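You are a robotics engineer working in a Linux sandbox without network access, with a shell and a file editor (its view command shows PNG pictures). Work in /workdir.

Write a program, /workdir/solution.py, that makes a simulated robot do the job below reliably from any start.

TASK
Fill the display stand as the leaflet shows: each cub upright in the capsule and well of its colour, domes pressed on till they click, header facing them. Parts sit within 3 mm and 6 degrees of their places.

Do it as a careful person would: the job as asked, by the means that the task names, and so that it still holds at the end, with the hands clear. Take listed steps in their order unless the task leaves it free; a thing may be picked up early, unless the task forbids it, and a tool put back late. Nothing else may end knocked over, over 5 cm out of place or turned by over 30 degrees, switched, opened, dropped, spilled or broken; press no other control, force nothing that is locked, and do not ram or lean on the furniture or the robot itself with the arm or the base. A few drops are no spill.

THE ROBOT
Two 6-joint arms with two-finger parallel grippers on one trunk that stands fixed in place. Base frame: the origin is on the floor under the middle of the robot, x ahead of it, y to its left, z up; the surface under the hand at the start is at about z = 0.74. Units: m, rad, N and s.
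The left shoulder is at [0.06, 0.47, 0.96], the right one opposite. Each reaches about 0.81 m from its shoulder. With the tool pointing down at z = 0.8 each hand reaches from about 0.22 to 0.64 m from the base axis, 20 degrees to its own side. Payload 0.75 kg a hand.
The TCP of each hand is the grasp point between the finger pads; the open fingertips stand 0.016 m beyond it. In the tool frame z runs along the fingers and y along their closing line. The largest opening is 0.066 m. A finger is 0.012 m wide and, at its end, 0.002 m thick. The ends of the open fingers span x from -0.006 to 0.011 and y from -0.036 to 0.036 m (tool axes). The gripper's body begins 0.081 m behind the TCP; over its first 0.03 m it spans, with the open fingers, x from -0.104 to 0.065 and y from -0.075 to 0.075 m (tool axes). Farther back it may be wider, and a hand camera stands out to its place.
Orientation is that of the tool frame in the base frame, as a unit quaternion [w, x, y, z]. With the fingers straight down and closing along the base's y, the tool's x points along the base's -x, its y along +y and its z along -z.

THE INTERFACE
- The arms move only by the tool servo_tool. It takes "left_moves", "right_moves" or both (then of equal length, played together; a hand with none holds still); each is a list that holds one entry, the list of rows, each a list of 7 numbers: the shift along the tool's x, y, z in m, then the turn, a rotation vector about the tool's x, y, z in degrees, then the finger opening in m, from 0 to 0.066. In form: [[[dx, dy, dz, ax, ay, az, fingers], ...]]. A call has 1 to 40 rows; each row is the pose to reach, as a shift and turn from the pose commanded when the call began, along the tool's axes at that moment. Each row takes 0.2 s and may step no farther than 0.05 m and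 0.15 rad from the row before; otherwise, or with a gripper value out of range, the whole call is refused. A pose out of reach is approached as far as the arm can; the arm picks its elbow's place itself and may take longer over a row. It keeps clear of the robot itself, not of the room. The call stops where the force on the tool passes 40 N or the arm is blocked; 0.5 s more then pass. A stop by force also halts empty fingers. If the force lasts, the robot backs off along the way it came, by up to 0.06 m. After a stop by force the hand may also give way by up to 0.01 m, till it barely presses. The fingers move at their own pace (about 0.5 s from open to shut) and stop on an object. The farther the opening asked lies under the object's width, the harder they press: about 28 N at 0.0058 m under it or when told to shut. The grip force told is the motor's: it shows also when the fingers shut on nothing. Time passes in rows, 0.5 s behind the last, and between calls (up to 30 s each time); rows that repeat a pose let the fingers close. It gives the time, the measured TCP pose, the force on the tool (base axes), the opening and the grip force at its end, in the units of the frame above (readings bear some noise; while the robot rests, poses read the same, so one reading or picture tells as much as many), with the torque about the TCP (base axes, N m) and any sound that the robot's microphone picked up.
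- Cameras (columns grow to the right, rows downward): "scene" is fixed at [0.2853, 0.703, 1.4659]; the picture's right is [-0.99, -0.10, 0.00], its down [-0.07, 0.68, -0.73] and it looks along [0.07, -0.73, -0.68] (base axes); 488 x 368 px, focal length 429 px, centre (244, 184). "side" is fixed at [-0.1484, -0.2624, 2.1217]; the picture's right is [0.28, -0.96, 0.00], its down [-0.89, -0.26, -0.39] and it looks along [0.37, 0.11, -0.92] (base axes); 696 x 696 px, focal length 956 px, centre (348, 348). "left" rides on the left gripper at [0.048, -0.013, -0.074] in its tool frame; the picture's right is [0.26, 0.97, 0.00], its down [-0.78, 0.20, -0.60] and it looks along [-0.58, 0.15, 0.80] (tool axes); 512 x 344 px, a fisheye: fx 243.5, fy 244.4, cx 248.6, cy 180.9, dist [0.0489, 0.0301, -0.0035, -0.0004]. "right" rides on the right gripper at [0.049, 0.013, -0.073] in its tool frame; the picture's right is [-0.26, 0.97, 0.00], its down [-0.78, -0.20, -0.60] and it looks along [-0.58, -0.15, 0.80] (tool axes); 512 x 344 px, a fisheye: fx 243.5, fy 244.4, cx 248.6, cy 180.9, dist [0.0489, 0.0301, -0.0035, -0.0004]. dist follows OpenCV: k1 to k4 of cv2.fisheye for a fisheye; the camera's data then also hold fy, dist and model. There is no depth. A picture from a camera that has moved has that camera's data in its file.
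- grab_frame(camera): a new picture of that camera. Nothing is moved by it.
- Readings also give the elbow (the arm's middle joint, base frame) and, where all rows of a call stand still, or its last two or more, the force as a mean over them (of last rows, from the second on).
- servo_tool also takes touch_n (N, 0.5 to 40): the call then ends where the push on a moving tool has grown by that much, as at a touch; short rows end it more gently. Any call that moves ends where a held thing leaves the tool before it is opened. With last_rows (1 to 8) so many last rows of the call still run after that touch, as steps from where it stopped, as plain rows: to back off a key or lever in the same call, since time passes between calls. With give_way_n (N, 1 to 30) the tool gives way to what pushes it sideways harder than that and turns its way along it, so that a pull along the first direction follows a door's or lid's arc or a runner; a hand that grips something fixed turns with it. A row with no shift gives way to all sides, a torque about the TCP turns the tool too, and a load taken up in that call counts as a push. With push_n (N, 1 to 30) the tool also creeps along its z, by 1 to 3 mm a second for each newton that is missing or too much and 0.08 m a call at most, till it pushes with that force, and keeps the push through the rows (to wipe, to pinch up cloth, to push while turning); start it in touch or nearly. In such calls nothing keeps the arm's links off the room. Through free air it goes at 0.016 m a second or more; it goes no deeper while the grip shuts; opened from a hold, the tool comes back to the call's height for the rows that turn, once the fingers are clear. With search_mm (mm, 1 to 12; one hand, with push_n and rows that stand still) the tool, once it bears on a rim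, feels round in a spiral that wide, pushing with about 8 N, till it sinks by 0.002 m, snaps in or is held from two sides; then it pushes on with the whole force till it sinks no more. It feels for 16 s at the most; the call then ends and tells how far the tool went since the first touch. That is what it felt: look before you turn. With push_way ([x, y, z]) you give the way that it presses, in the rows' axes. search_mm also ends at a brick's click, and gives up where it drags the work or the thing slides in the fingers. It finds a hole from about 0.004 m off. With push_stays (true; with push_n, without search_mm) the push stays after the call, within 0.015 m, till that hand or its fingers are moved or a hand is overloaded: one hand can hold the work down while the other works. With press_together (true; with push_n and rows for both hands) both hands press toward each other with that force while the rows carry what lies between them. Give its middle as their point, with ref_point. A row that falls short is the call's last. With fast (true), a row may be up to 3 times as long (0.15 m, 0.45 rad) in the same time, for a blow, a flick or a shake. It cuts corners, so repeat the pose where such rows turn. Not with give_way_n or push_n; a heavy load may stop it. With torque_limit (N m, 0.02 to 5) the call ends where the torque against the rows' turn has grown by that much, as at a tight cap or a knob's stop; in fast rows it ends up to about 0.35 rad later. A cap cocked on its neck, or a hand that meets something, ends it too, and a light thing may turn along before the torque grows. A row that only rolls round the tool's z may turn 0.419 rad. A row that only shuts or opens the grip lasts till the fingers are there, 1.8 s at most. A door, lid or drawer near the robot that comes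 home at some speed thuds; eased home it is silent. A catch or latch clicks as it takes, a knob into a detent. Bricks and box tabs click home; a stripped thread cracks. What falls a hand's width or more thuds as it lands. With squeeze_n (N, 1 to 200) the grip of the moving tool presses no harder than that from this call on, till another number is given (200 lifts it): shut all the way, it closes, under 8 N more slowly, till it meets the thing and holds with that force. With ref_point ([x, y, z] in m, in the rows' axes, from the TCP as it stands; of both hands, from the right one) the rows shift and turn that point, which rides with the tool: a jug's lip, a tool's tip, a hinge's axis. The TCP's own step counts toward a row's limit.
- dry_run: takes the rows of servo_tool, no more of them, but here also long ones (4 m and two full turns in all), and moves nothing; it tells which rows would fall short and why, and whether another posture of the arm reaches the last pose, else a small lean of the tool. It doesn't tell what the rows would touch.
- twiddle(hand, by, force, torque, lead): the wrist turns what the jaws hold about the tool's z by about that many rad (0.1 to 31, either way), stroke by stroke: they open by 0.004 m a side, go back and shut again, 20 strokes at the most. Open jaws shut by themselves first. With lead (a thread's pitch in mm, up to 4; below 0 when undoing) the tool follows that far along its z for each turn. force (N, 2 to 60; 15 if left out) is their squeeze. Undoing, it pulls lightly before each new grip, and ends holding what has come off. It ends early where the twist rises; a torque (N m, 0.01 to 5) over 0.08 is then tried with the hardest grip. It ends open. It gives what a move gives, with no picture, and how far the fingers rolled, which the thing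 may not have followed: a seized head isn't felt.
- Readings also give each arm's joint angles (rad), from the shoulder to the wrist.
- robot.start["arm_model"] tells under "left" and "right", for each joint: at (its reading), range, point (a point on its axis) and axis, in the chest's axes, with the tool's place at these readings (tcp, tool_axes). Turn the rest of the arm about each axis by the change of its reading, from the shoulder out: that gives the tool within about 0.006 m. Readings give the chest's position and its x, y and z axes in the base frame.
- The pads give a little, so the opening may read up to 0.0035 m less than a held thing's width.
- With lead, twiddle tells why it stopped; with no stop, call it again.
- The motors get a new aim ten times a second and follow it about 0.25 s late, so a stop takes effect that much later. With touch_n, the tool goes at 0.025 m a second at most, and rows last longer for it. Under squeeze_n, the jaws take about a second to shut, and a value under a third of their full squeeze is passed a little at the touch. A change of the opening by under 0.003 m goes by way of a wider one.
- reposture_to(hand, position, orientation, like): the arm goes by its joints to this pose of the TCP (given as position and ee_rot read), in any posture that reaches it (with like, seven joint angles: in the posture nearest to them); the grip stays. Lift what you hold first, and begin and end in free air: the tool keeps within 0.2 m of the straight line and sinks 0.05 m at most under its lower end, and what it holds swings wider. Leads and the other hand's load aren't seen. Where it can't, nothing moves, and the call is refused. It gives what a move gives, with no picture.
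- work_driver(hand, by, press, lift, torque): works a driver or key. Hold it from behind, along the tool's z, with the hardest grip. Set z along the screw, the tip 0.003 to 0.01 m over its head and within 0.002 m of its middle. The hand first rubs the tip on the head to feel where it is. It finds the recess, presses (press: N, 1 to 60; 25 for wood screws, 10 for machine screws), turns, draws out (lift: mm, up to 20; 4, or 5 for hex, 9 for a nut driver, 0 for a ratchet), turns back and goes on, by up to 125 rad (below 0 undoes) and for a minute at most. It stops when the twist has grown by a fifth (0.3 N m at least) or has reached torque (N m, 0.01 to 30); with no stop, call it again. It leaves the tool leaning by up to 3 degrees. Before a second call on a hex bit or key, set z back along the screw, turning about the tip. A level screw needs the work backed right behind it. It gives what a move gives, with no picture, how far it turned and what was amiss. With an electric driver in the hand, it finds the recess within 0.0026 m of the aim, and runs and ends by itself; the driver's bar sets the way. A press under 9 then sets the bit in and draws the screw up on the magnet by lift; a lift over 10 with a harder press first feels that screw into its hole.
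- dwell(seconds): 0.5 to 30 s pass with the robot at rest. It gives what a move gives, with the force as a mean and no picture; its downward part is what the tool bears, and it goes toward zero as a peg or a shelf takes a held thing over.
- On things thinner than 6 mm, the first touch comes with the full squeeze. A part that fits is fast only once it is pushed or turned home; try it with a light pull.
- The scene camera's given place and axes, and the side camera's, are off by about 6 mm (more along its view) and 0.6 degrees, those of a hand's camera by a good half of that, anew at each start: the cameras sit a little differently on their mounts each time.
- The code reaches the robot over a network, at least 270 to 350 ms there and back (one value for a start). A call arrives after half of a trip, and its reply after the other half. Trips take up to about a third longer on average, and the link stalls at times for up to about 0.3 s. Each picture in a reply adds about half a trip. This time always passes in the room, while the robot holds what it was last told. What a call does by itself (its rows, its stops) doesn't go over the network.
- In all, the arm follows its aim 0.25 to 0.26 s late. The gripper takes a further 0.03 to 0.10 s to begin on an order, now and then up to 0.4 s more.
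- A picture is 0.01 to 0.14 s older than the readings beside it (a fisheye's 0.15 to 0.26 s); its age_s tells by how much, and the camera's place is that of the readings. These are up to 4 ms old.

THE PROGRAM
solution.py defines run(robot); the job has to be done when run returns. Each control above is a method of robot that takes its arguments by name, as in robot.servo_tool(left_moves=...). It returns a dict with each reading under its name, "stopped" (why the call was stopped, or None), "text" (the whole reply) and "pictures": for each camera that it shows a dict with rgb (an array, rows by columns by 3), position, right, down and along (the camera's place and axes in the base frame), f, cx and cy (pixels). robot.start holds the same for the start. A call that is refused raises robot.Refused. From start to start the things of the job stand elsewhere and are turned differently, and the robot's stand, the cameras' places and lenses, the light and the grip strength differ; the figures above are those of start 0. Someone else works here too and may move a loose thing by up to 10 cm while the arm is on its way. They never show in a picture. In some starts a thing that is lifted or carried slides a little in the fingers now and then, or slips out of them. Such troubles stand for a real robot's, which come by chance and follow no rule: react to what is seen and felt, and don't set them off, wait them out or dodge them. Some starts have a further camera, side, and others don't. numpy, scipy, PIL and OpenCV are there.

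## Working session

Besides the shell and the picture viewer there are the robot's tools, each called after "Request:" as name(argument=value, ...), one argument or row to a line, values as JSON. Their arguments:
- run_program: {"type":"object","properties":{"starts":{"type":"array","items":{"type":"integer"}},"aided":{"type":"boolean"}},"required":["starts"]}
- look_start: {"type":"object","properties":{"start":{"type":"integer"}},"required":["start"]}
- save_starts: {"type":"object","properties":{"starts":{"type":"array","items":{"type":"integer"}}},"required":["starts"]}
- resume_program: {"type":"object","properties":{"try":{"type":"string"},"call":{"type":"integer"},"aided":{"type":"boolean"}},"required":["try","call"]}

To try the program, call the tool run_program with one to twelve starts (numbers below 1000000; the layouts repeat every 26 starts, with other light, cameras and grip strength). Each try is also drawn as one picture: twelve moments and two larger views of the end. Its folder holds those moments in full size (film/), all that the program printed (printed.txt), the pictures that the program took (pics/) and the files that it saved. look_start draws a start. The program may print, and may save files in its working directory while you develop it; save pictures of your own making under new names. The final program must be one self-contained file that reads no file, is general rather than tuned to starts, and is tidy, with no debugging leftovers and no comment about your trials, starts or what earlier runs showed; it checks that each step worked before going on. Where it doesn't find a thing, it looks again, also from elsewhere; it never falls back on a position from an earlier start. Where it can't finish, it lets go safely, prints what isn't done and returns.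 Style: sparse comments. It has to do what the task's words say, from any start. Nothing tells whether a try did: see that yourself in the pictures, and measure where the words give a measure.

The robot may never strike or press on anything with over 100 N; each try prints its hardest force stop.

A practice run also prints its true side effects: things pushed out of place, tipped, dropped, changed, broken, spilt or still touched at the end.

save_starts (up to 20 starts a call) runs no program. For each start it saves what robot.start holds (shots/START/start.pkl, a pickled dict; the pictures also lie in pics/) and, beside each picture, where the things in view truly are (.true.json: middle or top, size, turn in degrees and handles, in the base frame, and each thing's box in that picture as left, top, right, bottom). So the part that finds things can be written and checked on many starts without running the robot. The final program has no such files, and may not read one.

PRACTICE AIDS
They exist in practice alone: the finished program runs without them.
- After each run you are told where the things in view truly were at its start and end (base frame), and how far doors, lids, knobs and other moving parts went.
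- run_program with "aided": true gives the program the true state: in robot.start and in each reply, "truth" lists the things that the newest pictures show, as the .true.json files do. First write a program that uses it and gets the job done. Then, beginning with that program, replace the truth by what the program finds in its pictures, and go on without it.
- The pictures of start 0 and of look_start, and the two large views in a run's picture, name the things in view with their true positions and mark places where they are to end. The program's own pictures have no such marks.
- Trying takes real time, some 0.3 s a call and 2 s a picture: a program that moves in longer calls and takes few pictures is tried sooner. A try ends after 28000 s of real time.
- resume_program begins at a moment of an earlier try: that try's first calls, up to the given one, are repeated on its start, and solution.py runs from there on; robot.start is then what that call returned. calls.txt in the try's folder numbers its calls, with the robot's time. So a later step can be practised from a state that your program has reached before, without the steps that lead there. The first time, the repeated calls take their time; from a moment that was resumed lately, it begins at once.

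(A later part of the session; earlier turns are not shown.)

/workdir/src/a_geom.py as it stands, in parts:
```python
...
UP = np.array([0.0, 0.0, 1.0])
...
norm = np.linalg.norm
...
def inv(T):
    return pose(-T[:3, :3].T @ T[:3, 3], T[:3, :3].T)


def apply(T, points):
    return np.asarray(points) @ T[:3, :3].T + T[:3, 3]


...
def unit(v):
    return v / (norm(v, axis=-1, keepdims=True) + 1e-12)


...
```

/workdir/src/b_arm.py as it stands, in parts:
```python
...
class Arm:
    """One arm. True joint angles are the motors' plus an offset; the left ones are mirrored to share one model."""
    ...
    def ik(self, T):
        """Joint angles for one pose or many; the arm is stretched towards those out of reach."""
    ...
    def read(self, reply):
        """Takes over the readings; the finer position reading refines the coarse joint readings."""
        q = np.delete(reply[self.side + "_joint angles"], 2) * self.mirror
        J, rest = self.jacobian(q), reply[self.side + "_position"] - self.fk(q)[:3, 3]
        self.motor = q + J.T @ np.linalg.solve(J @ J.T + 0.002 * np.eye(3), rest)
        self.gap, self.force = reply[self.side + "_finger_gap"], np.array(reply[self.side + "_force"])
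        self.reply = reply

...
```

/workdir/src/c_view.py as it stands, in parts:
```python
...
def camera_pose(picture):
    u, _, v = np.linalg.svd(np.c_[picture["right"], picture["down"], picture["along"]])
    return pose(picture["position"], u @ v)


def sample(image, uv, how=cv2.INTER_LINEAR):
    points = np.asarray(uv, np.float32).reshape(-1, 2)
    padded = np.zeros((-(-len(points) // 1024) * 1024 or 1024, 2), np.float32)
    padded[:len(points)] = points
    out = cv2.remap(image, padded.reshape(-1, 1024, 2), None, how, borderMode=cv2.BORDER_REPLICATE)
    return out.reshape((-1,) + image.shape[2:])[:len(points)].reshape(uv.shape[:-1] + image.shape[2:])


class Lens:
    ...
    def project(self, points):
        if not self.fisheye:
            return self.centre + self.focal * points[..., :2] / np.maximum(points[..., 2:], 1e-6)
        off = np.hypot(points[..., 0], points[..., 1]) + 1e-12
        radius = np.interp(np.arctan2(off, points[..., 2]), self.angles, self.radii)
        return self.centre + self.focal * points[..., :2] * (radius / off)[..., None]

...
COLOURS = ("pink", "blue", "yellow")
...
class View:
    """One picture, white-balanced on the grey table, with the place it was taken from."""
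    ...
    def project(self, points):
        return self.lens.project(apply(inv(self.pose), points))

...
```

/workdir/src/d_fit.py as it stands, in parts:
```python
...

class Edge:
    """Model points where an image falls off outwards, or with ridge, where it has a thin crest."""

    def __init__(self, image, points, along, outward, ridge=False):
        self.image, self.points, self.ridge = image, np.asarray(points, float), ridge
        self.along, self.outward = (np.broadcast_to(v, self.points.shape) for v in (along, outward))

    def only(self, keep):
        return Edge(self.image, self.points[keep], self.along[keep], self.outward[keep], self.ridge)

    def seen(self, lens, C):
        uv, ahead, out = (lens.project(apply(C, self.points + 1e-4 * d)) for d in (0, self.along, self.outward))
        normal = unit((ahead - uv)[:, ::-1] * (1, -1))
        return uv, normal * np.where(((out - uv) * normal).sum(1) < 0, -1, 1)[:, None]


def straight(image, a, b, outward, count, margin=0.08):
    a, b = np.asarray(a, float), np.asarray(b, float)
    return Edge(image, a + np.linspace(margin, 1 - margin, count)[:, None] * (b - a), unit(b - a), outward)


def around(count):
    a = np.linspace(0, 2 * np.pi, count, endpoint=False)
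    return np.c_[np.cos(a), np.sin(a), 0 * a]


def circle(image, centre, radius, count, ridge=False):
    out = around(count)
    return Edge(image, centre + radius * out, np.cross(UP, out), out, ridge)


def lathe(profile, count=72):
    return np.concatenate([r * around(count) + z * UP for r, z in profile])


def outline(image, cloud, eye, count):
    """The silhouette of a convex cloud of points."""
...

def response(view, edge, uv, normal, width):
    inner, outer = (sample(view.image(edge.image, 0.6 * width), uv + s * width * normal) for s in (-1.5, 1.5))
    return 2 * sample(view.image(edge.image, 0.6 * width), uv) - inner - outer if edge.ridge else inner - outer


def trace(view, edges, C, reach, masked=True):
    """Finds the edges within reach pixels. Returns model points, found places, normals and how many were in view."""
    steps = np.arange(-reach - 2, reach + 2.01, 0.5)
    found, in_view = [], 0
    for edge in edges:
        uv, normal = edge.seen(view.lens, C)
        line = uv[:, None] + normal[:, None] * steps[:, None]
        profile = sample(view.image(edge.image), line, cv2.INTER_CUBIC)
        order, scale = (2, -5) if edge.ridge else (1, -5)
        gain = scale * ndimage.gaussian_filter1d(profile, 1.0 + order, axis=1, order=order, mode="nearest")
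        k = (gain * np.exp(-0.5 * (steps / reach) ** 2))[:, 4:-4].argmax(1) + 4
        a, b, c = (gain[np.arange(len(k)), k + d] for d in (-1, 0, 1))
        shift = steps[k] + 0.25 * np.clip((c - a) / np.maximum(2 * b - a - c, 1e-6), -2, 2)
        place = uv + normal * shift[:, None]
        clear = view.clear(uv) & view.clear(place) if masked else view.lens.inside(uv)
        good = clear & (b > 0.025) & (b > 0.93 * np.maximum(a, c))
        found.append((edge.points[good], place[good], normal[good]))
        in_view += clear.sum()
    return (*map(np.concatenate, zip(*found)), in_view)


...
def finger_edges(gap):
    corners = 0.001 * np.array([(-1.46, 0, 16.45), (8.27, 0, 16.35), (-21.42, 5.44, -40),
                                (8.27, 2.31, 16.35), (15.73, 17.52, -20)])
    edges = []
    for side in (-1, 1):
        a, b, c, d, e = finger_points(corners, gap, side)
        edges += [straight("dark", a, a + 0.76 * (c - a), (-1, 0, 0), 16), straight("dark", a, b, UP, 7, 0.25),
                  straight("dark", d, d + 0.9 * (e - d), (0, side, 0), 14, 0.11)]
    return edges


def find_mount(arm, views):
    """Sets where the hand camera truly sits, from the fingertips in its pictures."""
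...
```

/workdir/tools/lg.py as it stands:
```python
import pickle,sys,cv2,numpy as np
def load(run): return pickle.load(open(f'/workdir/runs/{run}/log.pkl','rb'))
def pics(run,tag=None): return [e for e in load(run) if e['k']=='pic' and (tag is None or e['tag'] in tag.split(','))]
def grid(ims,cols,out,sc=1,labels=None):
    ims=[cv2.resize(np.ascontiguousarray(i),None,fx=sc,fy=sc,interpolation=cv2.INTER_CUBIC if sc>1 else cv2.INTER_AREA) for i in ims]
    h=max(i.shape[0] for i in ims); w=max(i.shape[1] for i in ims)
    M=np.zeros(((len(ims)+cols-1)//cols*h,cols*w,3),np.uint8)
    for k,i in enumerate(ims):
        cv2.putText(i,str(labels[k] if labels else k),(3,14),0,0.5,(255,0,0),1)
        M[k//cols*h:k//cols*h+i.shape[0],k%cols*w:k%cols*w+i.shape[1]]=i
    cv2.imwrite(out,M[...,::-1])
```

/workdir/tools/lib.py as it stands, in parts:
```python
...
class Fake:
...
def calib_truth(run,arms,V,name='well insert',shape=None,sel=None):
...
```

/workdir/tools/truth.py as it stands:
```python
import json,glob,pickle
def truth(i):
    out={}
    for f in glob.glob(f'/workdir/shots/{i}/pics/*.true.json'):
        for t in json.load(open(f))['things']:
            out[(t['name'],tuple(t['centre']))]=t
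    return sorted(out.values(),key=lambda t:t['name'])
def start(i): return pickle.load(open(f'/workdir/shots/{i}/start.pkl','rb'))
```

```bash
cd /workdir; export OMP_NUM_THREADS=1; python3 -c "
exec(open('/workdir/tools/lib.py').read())
E=[e for e in load('014_start2') if e['k']=='dry']
for e in E[3:100:24]: print(e['x'],e['y'],e['h'],e['o'])
for i in range(0,len(E),4): print(E[i]['y'],E[i]['h'],round(E[i]['slack'],2),[e['o'].get('left hand would fall short') for e in E[i:i+4]])
" | cut -c1-600
```

```text
0.19 0.0 0 {'stopped': None, 'text': "left hand would fall short: row 4 (row 4: the arm would meet the robot's body; short by 0.038 m and 0.0 rad; no clear posture reaches the last pose from here; it does with the tool turned by [0.0, 0.262, 0.0] rad about the base axes)", 'left hand would fall short': "row 4 (row 4: the arm would meet the robot's body; short by 0.038 m and 0.0 rad; no clear posture reaches the last pose from here; it does with the tool turned by [0.0, 0.262, 0.0] rad about the base axes)", 'truth': [{'name': 'display stand', 'centre': [0.506, -0.041, 0.759], 'size': [0.22, 0.
0.19 0.1 -60 {'stopped': None, 'text': "left hand would fall short: row 4 (row 4: the arm would meet the robot's body; short by 0.079 m and 0.0 rad; no clear posture reaches the last pose from here)", 'left hand would fall short': "row 4 (row 4: the arm would meet the robot's body; short by 0.079 m and 0.0 rad; no clear posture reaches the last pose from here)", 'truth': [{'name': 'display stand', 'centre': [0.506, -0.041, 0.759], 'size': [0.22, 0.089, 0.038], 'yaw': -80.0, 'tilt': 0, 'foot_top_z': [0.74, 0.778]}, {'name': 'well insert', 'centre': [0.351, -0.062, 0.747], 'size': [0.204, 0.054,
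0.19 0.2 -120 {'stopped': None, 'text': "left hand would fall short: row 4 (row 4: the arm would meet the robot's body; short by 0.081 m and 0.0 rad; no clear posture reaches the last pose from here)", 'left hand would fall short': "row 4 (row 4: the arm would meet the robot's body; short by 0.081 m and 0.0 rad; no clear posture reaches the last pose from here)", 'truth': [{'name': 'display stand', 'centre': [0.506, -0.041, 0.759], 'size': [0.22, 0.089, 0.038], 'yaw': -80.0, 'tilt': 0, 'foot_top_z': [0.74, 0.778]}, {'name': 'well insert', 'centre': [0.351, -0.062, 0.747], 'size': [0.204, 0.054
0.19 0.3 -180 {'stopped': None, 'text': "left hand would fall short: row 4 (row 4: the arm would meet the robot's body; short by 0.046 m and 0.0 rad; no clear posture reaches the last pose from here; it does with the tool turned by [0.0, 0.262, 0.0] rad about the base axes)", 'left hand would fall short': "row 4 (row 4: the arm would meet the robot's body; short by 0.046 m and 0.0 rad; no clear posture reaches the last pose from here; it does with the tool turned by [0.0, 0.262, 0.0] rad about the base axes)", 'truth': [{'name': 'display stand', 'centre': [0.506, -0.041, 0.759], 'size': [0.22,
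0.19 0.4 60 {'stopped': None, 'text': "left hand would fall short: row 3, 4 (row 3: the arm would meet the robot's body; short by 0.022 m and 0.0 rad; no clear posture reaches the last pose from here)", 'left hand would fall short': "row 3, 4 (row 3: the arm would meet the robot's body; short by 0.022 m and 0.0 rad; no clear posture reaches the last pose from here)", 'truth': [{'name': 'display stand', 'centre': [0.506, -0.041, 0.759], 'size': [0.22, 0.089, 0.038], 'yaw': -80.0, 'tilt': 0, 'foot_top_z': [0.74, 0.778]}, {'name': 'well insert', 'centre': [0.351, -0.062, 0.747], 'size': [0.204, 0
0.0 0 0.33 [None, None, None, "row 4 (row 4: the arm would meet the robot's body; short by 0.038 m and 0.0 rad; no clear posture reaches the last pose from here; it does with the tool turned by [0.0, 0.262, 0.0] rad about the base axes)"]
0.0 -60 0.33 [None, None, "row 4 (row 4: the arm would meet the robot's body; short by 0.05 m and 0.0 rad; no clear posture reaches the last pose from here; it does with the tool turned by [-0.262, 0.454, -0.017] rad about the base axes)", "row 4 (row 4: the arm would meet the robot's body; short by 0.076 m and 0.0 rad; no clear posture reaches the last pose from here)"]
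0.0 -120 0.33 [None, None, "row 4 (row 4: the arm would meet the robot's body; short by 0.049 m and 0.0 rad; no clear posture reaches the last pose from here; it does with the tool turned by [-0.14, 0.506, -0.017] rad about the base axes)", "row 4 (row 4: the arm would meet the robot's body; short by 0.079 m and 0.0 rad; no clear posture reaches the last pose from here)"]
0.0 -180 0.33 [None, None, None, "row 4 (row 4: the arm would meet the robot's body; short by 0.04 m and 0.0 rad; no clear posture reaches the last pose from here; it does with the tool turned by [0.0, 0.262, 0.0] rad about the base axes)"]
0.0 60 0.33 [None, None, "row 4 (row 4: the arm would meet the robot's body; short by 0.05 m and 0.0 rad; no clear posture reaches the last pose from here; it does with the tool turned by [-0.14, 0.506, -0.017] rad about the base axes)", "row 4 (row 4: the arm would meet the robot's body; short by 0.078 m and 0.0 rad; no clear posture reaches the last pose from here)"]
0.1 0 0.49 [None, None, None, "row 4 (row 4: the arm would meet the robot's body; short by 0.051 m and 0.0 rad; no clear posture reaches the last pose from here; it does with the tool turned by [0.0, 0.262, 0.0] rad about the base axes)"]
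0.1 -60 0.49 [None, None, "row 4 (row 4: the arm would meet the robot's body; short by 0.056 m and 0.0 rad; no clear posture reaches the last pose from here; it does with the tool turned by [-0.262, 0.454, -0.017] rad about the base axes)", "row 4 (row 4: the arm would meet the robot's body; short by 0.079 m and 0.0 rad; no clear posture reaches the last pose from here)"]
0.1 -120 0.49 [None, None, "row 4 (row 4: the arm would meet the robot's body; short by 0.05 m and 0.0 rad; no clear posture reaches the last pose from here; it does with the tool turned by [0.262, 0.454, 0.0] rad about the base axes)", "row 4 (row 4: the arm would meet the robot's body; short by 0.08 m and 0.0 rad; no clear posture reaches the last pose from here)"]
0.1 -180 0.49 [None, None, None, "row 4 (row 4: the arm would meet the robot's body; short by 0.042 m and 0.0 rad; no clear posture reaches the last pose from here; it does with the tool turned by [0.0, 0.262, 0.0] rad about the base axes)"]
0.1 60 0.49 [None, None, "row 4 (row 4: the arm would meet the robot's body; short by 0.056 m and 0.0 rad; no clear posture reaches the last pose from here; it does with the tool turned by [-0.14, 0.506, -0.017] rad about the base axes)", "row 4 (row 4: the arm would meet the robot's body; short by 0.08 m and 0.0 rad; no clear posture reaches the last pose from here)"]
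0.2 0 0.31 [None, None, None, "row 4 (row 4: the arm would meet the robot's body; short by 0.051 m and 0.0 rad; no clear posture reaches the last pose from here; it does with the tool turned by [0.0, 0.262, 0.0] rad about the base axes)"]
0.2 -60 0.31 [None, None, "row 4 (row 4: the arm would meet the robot's body; short by 0.059 m and 0.0 rad; no clear posture reaches the last pose from here; it does with the tool turned by [-0.262, 0.454, -0.017] rad about the base axes)", "row 3, 4 (row 3: the arm would meet the robot's body; short by 0.005 m and 0.0 rad; no clear posture reaches the last pose from here)"]
0.2 -120 0.31 [None, None, "row 4 (row 4: the arm would meet the robot's body; short by 0.052 m and 0.0 rad; no clear posture reaches the last pose from here; it does with the tool turned by [0.262, 0.454, 0.0] rad about the base axes)", "row 4 (row 4: the arm would meet the robot's body; short by 0.081 m and 0.0 rad; no clear posture reaches the last pose from here)"]
0.2 -180 0.31 [None, None, None, "row 4 (row 4: the arm would meet the robot's body; short by 0.045 m and 0.0 rad; no clear posture reaches the last pose from here; it does with the tool turned by [0.0, 0.262, 0.0] rad about the base axes)"]
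0.2 60 0.31 [None, None, "row 4 (row 4: the arm would meet the robot's body; short by 0.059 m and 0.0 rad; no clear posture reaches the last pose from here; it does with the tool turned by [-0.14, 0.506, -0.017] rad about the base axes)", "row 3, 4 (row 3: the arm would meet the robot's body; short by 0.006 m and 0.0 rad; no clear posture reaches the last pose from here)"]
0.3 0 0.18 [None, None, None, "row 4 (row 4: the arm would meet the robot's body; short by 0.055 m and 0.0 rad; no clear posture reaches the last pose from here; it does with the tool turned by [0.0, 0.262, 0.0] rad about the base axes)"]
0.3 -60 0.18 [None, None, "row 4 (row 4: the arm would meet the robot's body; short by 0.061 m and 0.0 rad; no clear posture reaches the last pose from here; it does with the tool turned by [-0.262, 0.454, -0.017] rad about the base axes)", "row 3, 4 (row 3: the arm would meet the robot's body; short by 0.009 m and 0.0 rad; no clear posture reaches the last pose from here)"]
0.3 -120 0.18 [None, None, "row 4 (row 4: the arm would meet the robot's body; short by 0.054 m and 0.0 rad; no clear posture reaches the last pose from here; it does with the tool turned by [0.262, 0.454, 0.0] rad about the base axes)", "row 3, 4 (row 3: the arm would meet the robot's body; short by 0.006 m and 0.0 rad; no clear posture reaches the last pose from here)"]
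0.3 -180 0.18 [None, None, None, "row 4 (row 4: the arm would meet the robot's body; short by 0.046 m and 0.0 rad; no clear posture reaches the last pose from here; it does with the tool turned by [0.0, 0.262, 0.0] rad about the base axes)"]
0.3 60 0.18 [None, None, "row 4 (row 4: the arm would meet the robot's body; short by 0.061 m and 0.0 rad; no clear posture reaches the last pose from here; it does with the tool turned by [-0.14, 0.506, -0.017] rad about the base axes)", "row 3, 4 (row 3: the arm would meet the robot's body; short by 0.01 m and 0.0 rad; no clear posture reaches the last pose from here)"]
0.4 0 0.09 [None, None, None, "row 4 (row 4: the arm would meet the robot's body; short by 0.072 m and 0.0 rad; no clear posture reaches the last pose from here; it does with the tool turned by [0.0, 0.262, 0.0] rad about the base axes)"]
0.4 -60 0.09 [None, None, "row 4 (row 4: the arm would meet the robot's body; short by 0.064 m and 0.0 rad; no clear posture reaches the last pose from here; it does with the tool turned by [-0.262, 0.454, -0.017] rad about the base axes)", "row 3, 4 (row 3: the arm would meet the robot's body; short by 0.013 m and 0.0 rad; no clear posture reaches the last pose from here)"]
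0.4 -120 0.09 [None, None, "row 4 (row 4: the arm would meet the robot's body; short by 0.059 m and 0.0 rad; no clear posture reaches the last pose from here; it does with the tool turned by [0.262, 0.454, 0.0] rad about the base axes)", "row 3, 4 (row 3: the arm would meet the robot's body; short by 0.019 m and 0.0 rad; no clear posture reaches the last pose from here)"]
0.4 -180 0.09 [None, "row 4 (row 4: the arm would meet the robot's body; short by 0.035 m and 0.0 rad; no clear posture reaches the last pose from here; it does with the tool turned by [0.262, 0.0, 0.0] rad about the base axes)", "row 4 (row 4: the arm would meet the robot's body; short by 0.056 m and 0.0 rad; no clear posture reaches the last pose from here; it does with the tool turned by [0.524, 0.0, 0.0] rad about the base axes)", "row 3, 4 (row 3: the arm would meet the robot's body; short by 0.006 m and 0.0 rad; no clear posture reaches the last pose from here; it does with the tool turn
0.4 60 0.09 [None, None, "row 4 (row 4: the arm would meet the robot's body; short by 0.064 m and 0.0 rad; no clear posture reaches the last pose from here; it does with the tool turned by [-0.14, 0.506, -0.017] rad about the base axes)", "row 3, 4 (row 3: the arm would meet the robot's body; short by 0.022 m and 0.0 rad; no clear posture reaches the last pose from here)"]
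```

```bash
cd /workdir; export OMP_NUM_THREADS=1
python3 - <<'EOF'
s=open('/workdir/src/d_fit.py').read()
a=s.index('class Edge'); b=s.index('def straight')
s=s[:a]+'''class Edge:
    """Model points where an image falls outwards, has a thin ridge, or steps either way."""

    def __init__(self, image, points, along, outward, kind="fall"):
        self.image, self.points, self.kind = image, np.asarray(points, float), kind
        self.along, self.outward = (np.broadcast_to(v, self.points.shape) for v in (along, outward))

    def only(self, keep):
        return Edge(self.image, self.points[keep], self.along[keep], self.outward[keep], self.kind)

    def seen(self, lens, C):
        uv, ahead, out = (lens.project(apply(C, self.points + 1e-4 * d)) for d in (0, self.along, self.outward))
        normal = unit((ahead - uv)[:, ::-1] * (1, -1))
        return uv, normal * np.where(((out - uv) * normal).sum(1) < 0, -1, 1)[:, None]


def joined(edges):
    groups = {}
    for edge in edges:
        groups.setdefault((edge.image, edge.kind), []).append((edge.points, edge.along, edge.outward))
    return [Edge(image, *map(np.concatenate, zip(*parts)), kind) for (image, kind), parts in groups.items()]


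'''+s[b:]
s=s.replace('''def straight(image, a, b, outward, count, margin=0.08):''','''def straight(image, a, b, outward, count, margin=0.08, kind="fall"):''').replace('unit(b - a), outward)','unit(b - a), outward, kind)')
s=s.replace('count, ridge=False):','count, kind="fall"):').replace('np.cross(UP, out), out, ridge)','np.cross(UP, out), out, kind)')
a=s.index('def response'); b=s.index('def trace')
s=s[:a]+'''def box_outline(image, boxes, eye, spacing):
    """The silhouette of boxes, each given by two corners."""
    edges = []
    for box, along, (i, j) in itertools.product(boxes, range(3), np.ndindex(2, 2)):
        u, v = (along + 1) % 3, (along + 2) % 3
        out = np.zeros(3)
        out[[u, v]] = 2 * i - 1, 2 * j - 1
        ends = box.copy()
        ends[:, u], ends[:, v] = box[i, u], box[j, v]
        if ((eye - ends[0]) * out > 0).sum() == 1:
            count = int(norm(ends[1] - ends[0]) / spacing) + 1
            edges.append(straight(image, *ends, out, count, 0.5 / count))
    edge = joined(edges)[0]
    reach = (boxes[:, :, None] - eye) / (edge.points + 0.0003 * edge.outward - eye + 1e-12)
    return edge.only(~(reach.min(1).max(-1) < reach.max(1).min(-1)).any(0))


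def lumps_outline(names, centres, radii, eye):
    """The silhouettes of each colour in a cluster of ellipsoids."""
    edges, origins = [], (eye - centres) / radii
    for name, centre, radius, e in zip(names, centres, radii, origins):
        side = unit(np.cross(e, np.eye(3)[np.abs(e).argmin()]))
        ring = around(int(8 + 2600 * radius.max())) @ np.array([side, np.cross(unit(e), side), e])
        ring = e / (e @ e) + np.sqrt(max(1 - 1 / (e @ e), 0)) * ring
        points, out = centre + radius * ring, unit(ring / radius)
        rays = (points + 0.0003 * out - eye)[:, None] / radii
        nearest = -(rays * origins).sum(-1) / (rays * rays).sum(-1)
        covered = (norm(origins + nearest[..., None] * rays, axis=-1) < 1) & ((nearest < 1) | (names == name))
        if name:
            edges.append(Edge(name, points, np.cross(out, points - eye), out).only(~covered.any(1)))
    return joined(edges)


def response(view, edge, uv, normal, width):
    image = view.image(edge.image, 0.6 * width)
    inner, outer = (sample(image, uv + s * width * normal) for s in (-1.5, 1.5))
    if edge.kind == "ridge":
        return 2 * sample(image, uv) - inner - outer
    return inner - outer if edge.kind == "fall" else np.abs(inner - outer)


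'''+s[b:]
s=s.replace('''        order, scale = (2, -5) if edge.ridge else (1, -5)
        gain = scale * ndimage.gaussian_filter1d(profile, 1.0 + order, axis=1, order=order, mode="nearest")
''','''        order = 2 if edge.kind == "ridge" else 1
        gain = -5 * ndimage.gaussian_filter1d(profile, 1.0 + order, axis=1, order=order, mode="nearest")
        gain = np.abs(gain) if edge.kind == "step" else gain
''')
s=s.replace("    return edges\n\n\ndef find_mount","    return joined(edges)\n\n\ndef find_mount")
open('/workdir/src/d_fit.py','w').write(s)
EOF
cat > src/e_shapes.py <<'EOF'


# ---------------------------------------------------------------- the parts
# Each part's frame lies under its middle, with z up and the display's front towards -y.

PITCH = 0.068
INSERT = np.array([0.102, 0.027, 0.014])
STAND = 0.001 * np.array([[(-110, -44.4, 0), (110, 44.4, 8)], [(-107.7, -43.8, 8), (107.7, 21.2, 13)],
                          [(-106.7, 29, 8), (-90, 43, 38)], [(90, 29, 8), (106.7, 43, 38)]])
CUP = lathe(0.001 * np.array([(13, 0), (19, 5), (23, 12), (24.5, 16), (24.3, 17.5), (22, 22), (21, 23)]))
DOME = lathe([(0.025, 0)] + [(0.025 * np.cos(a), 0.005 + 0.025 * np.sin(a)) for a in np.linspace(0, np.pi / 2, 16)])
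CARD = np.array([0.1, 0.0015, 0.11])
HEAD = np.array([0, 0, 0.0229])
FLOWER = np.array([0, 0, 0.0344])
# Head, snout, ears, arms and feet, then the body, then the flower: centre and radii.
CUB = 0.001 * np.array(
    [(0, 0, 22.9, 12.1, 10, 10.7), (0, -9.7, 20, 3.8, 1.8, 2.6)]
    + [(s * x, *rest) for s in (-1, 1) for x, *rest in
       ((10.1, 0, 28.7, 2.5, 1.9, 3), (8, -0.8, 9.1, 2.1, 2.2, 2.5), (4.5, -5.3, 2.3, 2.5, 2.6, 2.1))]
    + [(0, 0, 6, 6.3, 5.8, 7), (0, 0, 34.4, 4, 4, 2.2)]
    + [(-3.4 * y, 3.4 * x, 34.4, 2.9, 2.9, 2.2) for x, y, _ in around(5)])


def well(colour):
    return np.array([(COLOURS.index(colour) - 1) * PITCH, 0, 0])


def stand_edges(eye):
    return [box_outline("green", STAND, eye, 0.004)]


def insert_edges(eye):
    x, y, z = INSERT
    edges = []
    for colour in COLOURS:
        edges += [circle(colour, well(colour) + z * UP, 0.0244, 40, "ridge"),
                  circle(colour, well(colour) + 0.006 * UP, 0.0127, 20)]
    for s in (-1, 1):
        edges += [straight("light", (-x, s * y, z), (x, s * y, z), (0, s, 0), 30, 0.03),
                  straight("light", (s * x, -y, z), (s * x, y, z), (s, 0, 0), 10)]
    return joined(edges)


def cup_edges(colour, eye):
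    return [outline(colour, CUP, eye, 60)]


def cub_edges(colour, eye):
    return lumps_outline(np.array([colour] * 8 + [""] + ["purple"] * 6), CUB[:, :3], CUB[:, 3:], eye)
EOF
cat >> tools/lib.py <<'EOF'
def views(run,tags=None):
    L=load(run); i=int(run.split('start')[1]); st=L[0]['start'] if L[0]['k']=='start' else start(i); arms={}; out=[]
    for s in('left','right'):
        A=arms[s]=Arm(Fake(st),s); A.v0=View(st['pictures'][s],A); find_mount(A,[A.v0])
    for e in L:
        if e['k']!='pic' or (tags and e['tag'] not in tags.split(',')): continue
        if e.get('cam') in('scene','side'): v=View(e['pic'])
        else:
            A=arms[e['h']]; A.motor=A.ik(camera_pose(e['pic'])@inv(A.given_mount)); A.gap=e['g']; v=View(e['pic'],A,A.v0.white)
        v.tag=e['tag']; v.truth=e['truth']; v.raw=e['pic']['rgb']; out.append(v)
    return arms,out
SURV=['012_start0','012_start24']+['014_start%d'%i for i in(2,11,31,21,22,16)]
EOF
cat > /tmp/h1.py <<'EOF'
exec(open('/workdir/tools/lib.py').read())
O={}
for run in SURV:
    arms,V=views(run,'survey'); calib_truth(run,arms,V,'display stand',stand_edges); O[run]={s:A.offset for s,A in arms.items()}
pickle.dump(O,open('/workdir/v/offs.pkl','wb'))
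EOF
time python3 /tmp/h1.py
```

```text
012_start0 left 4 [ 1.15  -1.252  1.954 -0.277  0.242  1.451] [ 0.029 -0.027  1.148] [0.7 0.4 0.6 0.2]
012_start0 right 5 [-1.347 -1.52   1.1    3.056  0.617  0.364] [0.034 0.043 1.885] [0.7 0.2 0.4 0.5 0.9]
012_start24 left 4 [ 0.176 -1.25   1.116 -0.862  0.014  3.456] [0.051 0.021 2.239] [0.4 0.4 0.8 0.4]
012_start24 right 4 [-0.521 -0.903  1.028  0.304  0.307 -0.732] [-0.023  0.011 -1.05 ] [0.3 0.2 0.6 0.3]
014_start2 left 5 [ 0.986 -1.73   2.193 -1.168 -0.992 -1.182] [0.066 0.03  1.321] [0.5 0.4 0.4 1.2 0.5]
014_start2 right 5 [-0.912 -1.522  1.187  2.874 -0.542 -4.125] [-0.032  0.05   0.419] [0.9 0.4 1.2 1.  1.6]
014_start11 left 4 [-0.292 -1.541  1.552 -0.353 -1.023  2.584] [-0.006 -0.056  0.102] [0.9 0.3 0.8 0.6]
014_start11 right 3 [ 0.025 -0.636  0.844 -2.402  1.188  2.041] [-0.005 -0.001  0.093] [0.9 0.4 0.5]
014_start31 left 3 [ 1.82  -1.221  1.388 -3.238  0.738 -0.665] [-0.012 -0.034  0.9  ] [0.5 0.3 0.7]
014_start31 right 5 [-1.185 -1.342  1.357  2.144  0.632 -0.855] [ 0.036  0.006 -0.998] [0.8 0.1 0.2 0.5 0.5]
014_start21 left 2 [ 0.567 -1.607  0.864 -1.703 -1.059 -0.755] [0.013 0.005 0.367] [0.5 1.8]
014_start21 right 5 [-0.395 -1.257  1.819  0.053  0.278  2.743] [-0.016  0.015 -0.336] [0.4 0.7 0.5 0.6 0.8]
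014_start22 left 5 [ 0.331 -1.352  1.3   -0.783 -0.378  3.238] [ 0.002 -0.057 -0.127] [1.  0.6 0.3 1.1 0.5]
014_start22 right 6 [-0.91  -1.176  1.263  2.785 -0.295 -1.516] [ 0.069  0.02  -3.938] [1.1 1.1 0.5 0.7 0.8 0.9]
014_start16 left 5 [ 1.528 -1.501  2.09  -0.031  0.885 -1.353] [-0.019  0.043 -0.026] [0.8 0.3 0.4 0.8 0.3]
014_start16 right 5 [-1.472 -1.348  1.465  2.887  1.109 -2.718] [-0.035 -0.039 -0.385] [1.  0.4 0.3 0.6 0.2]
real	0m35.331s
user	0m34.219s
sys	0m2.187s
```

```bash
cd /workdir; ls; wc -l src/*.py tools/*.py exp/*.py
```

```text
build.sh
exp
pics
runs
shots
solution.py
src
start0
tools
v
   93 src/a_geom.py
  162 src/b_arm.py
  118 src/c_view.py
  201 src/d_fit.py
   49 src/e_shapes.py
   12 tools/crop.py
    5 tools/fine.py
   75 tools/fit0.py
   28 tools/kin0.py
   11 tools/lg.py
   53 tools/lib.py
   12 tools/mont.py
   31 tools/st0.py
    8 tools/truth.py
   30 tools/vis0.py
  162 exp/b_arm_old.py
   58 exp/base0.py
    9 exp/cam_stub.py
   23 exp/e1.py
   31 exp/e2.py
   45 exp/e3.py
   21 exp/e4.py
   14 exp/e5.py
   28 exp/e6.py
   18 exp/e7.py
   24 exp/e8.py
   12 exp/log_stub.py
 1333 total
```

```bash
cd /workdir; cat src/a_geom.py src/b_arm.py
```

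```text
"""Fills the capsule display stand: insert, cups, cubs, domes and header card, in the leaflet's order."""
import functools
import itertools

import cv2
import numpy as np
from scipy import ndimage
from scipy.optimize import least_squares
from scipy.spatial.transform import Rotation

DEG = np.pi / 180
UP = np.array([0.0, 0.0, 1.0])
TABLE = 0.74
norm = np.linalg.norm


class Trouble(Exception):
    """A step did not work."""


# ---------------------------------------------------------------- geometry

def about(axis, angle):
    """Rotations about a base axis, for one angle or many."""
    i, j = (axis + 1) % 3, (axis + 2) % 3
    rot = np.zeros(np.shape(angle) + (3, 3))
    rot[..., axis, axis] = 1
    rot[..., i, i] = rot[..., j, j] = np.cos(angle)
    rot[..., j, i], rot[..., i, j] = np.sin(angle), -np.sin(angle)
    return rot


rx, ry, rz = (functools.partial(about, axis) for axis in range(3))


def pose(p=(0, 0, 0), rot=np.eye(3)):
    T = np.zeros(np.broadcast_shapes(np.shape(p)[:-1], rot.shape[:-2]) + (4, 4))
    T[..., :3, :3], T[..., :3, 3], T[..., 3, 3] = rot, p, 1
    return T


def flat(x, y, yaw=0.0, z=TABLE):
    return pose((x, y, z), rz(yaw))


def inv(T):
    return pose(-T[:3, :3].T @ T[:3, 3], T[:3, :3].T)


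def apply(T, points):
    return np.asarray(points) @ T[:3, :3].T + T[:3, 3]


def turn(vector):
    return cv2.Rodrigues(np.asarray(vector, float))[0]


def turn_vector(rot):
    return Rotation.from_matrix(rot).as_rotvec()


def twist(x):
    return pose(x[:3], turn(x[3:6]))


def untwist(T):
    return np.r_[T[:3, 3], turn_vector(T[:3, :3])]


def shifted(T, by):
    return pose(T[..., :3, 3] + by, T[..., :3, :3])


def yaw_of(T):
    return np.arctan2(T[1, 0], T[0, 0])


def tilt_of(T):
    return np.arccos(np.clip(T[2, 2], -1, 1))


def wrap(a):
    return (a + np.pi) % (2 * np.pi) - np.pi


def unit(v):
    return v / (norm(v, axis=-1, keepdims=True) + 1e-12)


def pointing(heading, lean=0.0):
    """Tool axes: fingers down and leaning towards heading, the camera behind them."""
    return rz(heading) @ ry(np.pi - lean)



# ---------------------------------------------------------------- arms

UPPER_ARM, ELBOW_BEND = np.hypot(0.3, 0.05955), np.arctan2(0.05955, 0.3)
FOREARM, HAND = 0.3, 0.1998
OPEN = 0.066
JOINT_LOW = np.array([-2.0, -1.6, 0.72, -1.9, 0.3, -2.95])
JOINT_HIGH = np.array([2.0, 1.16, 2.8, 1.9, 2.1, 2.95])
# Friction: a joint stands still while its command lies within a band of this width.
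BAND = np.array([0.6, 1.5, 1.0, 0.5, 0.3, 0.8]) * DEG
NOISE = np.random.default_rng(0).normal(size=(500, 6))


class Arm:
    """One arm. True joint angles are the motors' plus an offset; the left ones are mirrored to share one model."""

    def __init__(self, robot, side):
        self.robot, self.side, self.sign = robot, side, 1 if side == "left" else -1
        start = robot.start
        self.mirror = np.array([-self.sign, 1, 1, -self.sign, 1, -self.sign])
        self.shoulder = np.round(np.add(start["chest position"], start["arm_model"][side]["point"][1]), 3)
        self.offset, self.opening = np.zeros(6), OPEN
        self.read(start)
        self.command = self.fk(self.motor)
        self.band_middle, self.going = np.zeros(6), np.zeros(6)
        self.mount = self.given_mount = inv(self.command) @ camera_pose(start["pictures"][side])

    def fk(self, q):
        upper = rz(q[0]) @ ry(q[1] + ELBOW_BEND)
        fore = rz(q[0]) @ ry(q[1] + q[2])
        rot = fore @ rz(q[3]) @ ry(q[4]) @ rz(q[5])
        return pose(self.shoulder + upper[:, 2] * UPPER_ARM + fore[:, 2] * FOREARM + rot[:, 2] * HAND, rot)

    def ik(self, T):
        """Joint angles for one pose or many; the arm is stretched towards those out of reach."""
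        w = T[..., :3, 3] - T[..., :3, 2] * HAND - self.shoulder
        far = np.clip(norm(w, axis=-1), 0.02, UPPER_ARM + FOREARM - 1e-9)
        swing = np.arctan2(w[..., 1], w[..., 0])
        lift = np.arctan2(np.hypot(w[..., 0], w[..., 1]), w[..., 2])
        lift = lift - np.arccos((UPPER_ARM ** 2 + far ** 2 - FOREARM ** 2) / (2 * UPPER_ARM * far))
        bend = np.pi - np.arccos((UPPER_ARM ** 2 + FOREARM ** 2 - far ** 2) / (2 * UPPER_ARM * FOREARM))
        m = np.swapaxes(rz(swing) @ ry(lift + bend), -1, -2) @ T[..., :3, :3]
        return np.stack([swing, lift - ELBOW_BEND, bend + ELBOW_BEND, np.arctan2(m[..., 1, 2], m[..., 0, 2]),
                         np.arccos(np.clip(m[..., 2, 2], -1, 1)), np.arctan2(m[..., 2, 1], -m[..., 2, 0])], -1)

    def jacobian(self, q):
        return np.array([self.fk(q + 1e-5 * e)[:3, 3] - self.fk(q)[:3, 3] for e in np.eye(6)]).T / 1e-5

    def slack(self, T):
        """The least angle between a joint and its working limit at a pose."""
        motor = self.ik(T) - self.offset
        return np.minimum(motor - JOINT_LOW, JOINT_HIGH - motor).min(-1)

    def bearing(self, point):
        return np.arctan2(point[..., 1] - self.shoulder[1], point[..., 0] - self.shoulder[0])

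    def read(self, reply):
        """Takes over the readings; the finer position reading refines the coarse joint readings."""
        q = np.delete(reply[self.side + "_joint angles"], 2) * self.mirror
        J, rest = self.jacobian(q), reply[self.side + "_position"] - self.fk(q)[:3, 3]
        self.motor = q + J.T @ np.linalg.solve(J @ J.T + 0.002 * np.eye(3), rest)
        self.gap, self.force = reply[self.side + "_finger_gap"], np.array(reply[self.side + "_force"])
        self.reply = reply

    @property
    def tcp(self):
        return self.fk(self.motor + self.offset)

    def as_read(self, T):
        return self.fk(self.ik(T) - self.offset)

    def send(self, commands, opening=None, **options):
        """Plays commanded poses as rows. False if the robot stopped on the way."""
        self.opening = self.opening if opening is None else float(np.clip(opening, 0, OPEN))
        commands, before = list(commands), self.motor
        while commands:
            rows, last = [], np.zeros(6)
            while len(rows) < min(40, len(commands)) and norm(last[3:]) < 2.4:
                k = len(rows)
                x = untwist(inv(self.command) @ commands[k])
                if norm(x[:3] - last[:3]) > 0.048 or norm(x[3:] - last[3:]) > 0.145:
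                    commands.insert(k, self.command @ twist((x + last) / 2))
                    continue
                rows.append([*x[:3].tolist(), *np.degrees(x[3:]).tolist(), self.opening])
                last = x
            self.read(self.robot.servo_tool(**{self.side + "_moves": [rows]}, **options))
            self.command, commands = commands[len(rows) - 1], commands[len(rows):]
            if self.reply["stopped"]:
                self.command = self.fk(self.motor)
                return False
        self.learn_friction(self.motor - before)
        return True

    def learn_friction(self, moved):
        """A joint that has just moved has its command at the edge of its band."""
        lead = self.ik(self.command) - self.motor
        slid = (np.abs(moved) > 0.1 * DEG) | ((moved * self.going > 0.03 * DEG))
        self.going = np.where(slid, np.sign(moved), self.going)
        self.band_middle = np.where(slid, lead - self.going * BAND / 2,
                                    np.clip(self.band_middle, lead - BAND / 2, lead + BAND / 2))

    def polar(self, T):
        """A pose as the wrist's distance and bearing from the shoulder, height, relative heading and lean."""
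        wrist = T[:3, 3] - T[:3, 2] * HAND
        heading = np.arctan2(-T[0, 1], T[1, 1])
        lean = np.arctan2(T[:3, 2] @ rz(heading)[:, 0], -T[2, 2])
        return np.array([norm((wrist - self.shoulder)[:2]), self.bearing(wrist), T[2, 3],
                         wrap(heading - self.bearing(wrist)), lean])

    def from_polar(self, polar):
        far, bearing, z, heading, lean = np.moveaxis(polar, -1, 0)
        rot = pointing(bearing + heading, lean)
        p = self.shoulder + far[..., None] * rz(bearing)[..., 0] + rot[..., 2] * HAND
        p[..., 2] = z
        return pose(p, rot)

    def sweep(self, stations, step=0.035):
        """Poses through polar stations, a row apart, easing in and out."""
        stations = np.array(stations)
        s = np.linspace(0, len(stations) - 1, 20 * len(stations))
        fine = np.array([np.interp(s, range(len(stations)), column) for column in stations.T]).T
        poses = self.from_polar(fine)
        change = np.maximum(norm(np.diff(poses[:, :3, 3], axis=0), axis=1),
                            0.2 * norm(np.diff(poses[:, :3, :3], axis=0), axis=(1, 2)))
        along = np.r_[0, np.cumsum(change + 1e-9)]
        s = np.linspace(0, 1, int(1.3 * along[-1] / step) + 3)[1:]
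        s = (0.6 * s * s * (3 - 2 * s) + 0.4 * s) * along[-1]
        return self.from_polar(np.array([np.interp(s, along, column) for column in fine.T]).T)

    def follow(self, poses, opening=None):
        return self.send([self.as_read(T) for T in poses] + [self.as_read(poses[-1])], opening)

    def nudge(self, shift, spin=(0, 0, 0), step=0.008, **options):
        """Moves the command by a shift and a turn in base axes."""
        count = int(max(norm(shift), 0.2 * norm(spin)) / step) + 1
        p, rot = self.command[:3, 3], self.command[:3, :3]
        shares = np.minimum(np.arange(1, count + 2) / count, 1)
        return self.send([pose(p + s * np.array(shift), turn(s * np.array(spin)) @ rot) for s in shares], **options)

    def miss(self, goal):
        """The shift and the turn that would take the hand to a pose."""
        goal, here = self.as_read(goal), self.fk(self.motor)
        return goal[:3, 3] - here[:3, 3], turn_vector(goal[:3, :3] @ here[:3, :3].T)

    def steer(self, goal, **options):
        """Shifts the command so that, with the joints' friction, the hand should come to a pose's position."""
        wanted, aim, J = self.miss(goal)[0], self.ik(self.command), self.jacobian(self.motor)
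        doubt = NOISE[:16] * BAND
        upper = self.band_middle + BAND / 2 + doubt * np.where(self.going > 0, 0.04, 0.25)
        lower = self.band_middle - BAND / 2 + doubt[::-1] * np.where(self.going < 0, 0.04, 0.25)
        shift = wanted
        for spread in (0.006, 0.002, 0.0007, 0.0002):
            shifts = shift + spread * NOISE[:, :3] * (np.arange(len(NOISE)) > 0)[:, None]
            lead = (self.ik(shifted(self.command, shifts)) - self.motor)[:, None]
            moved = np.maximum(lead - upper, 0) + np.minimum(lead - lower, 0)
            cost = ((moved @ J.T - wanted) ** 2).sum(-1).mean(1) + 0.004 * ((shifts - wanted) ** 2).sum(1)
            shift = shifts[cost.argmin()]
        return self.nudge(shift, **options)

    def grip(self, opening, **options):
        return self.send([self.command] * 3, opening, **options)
```

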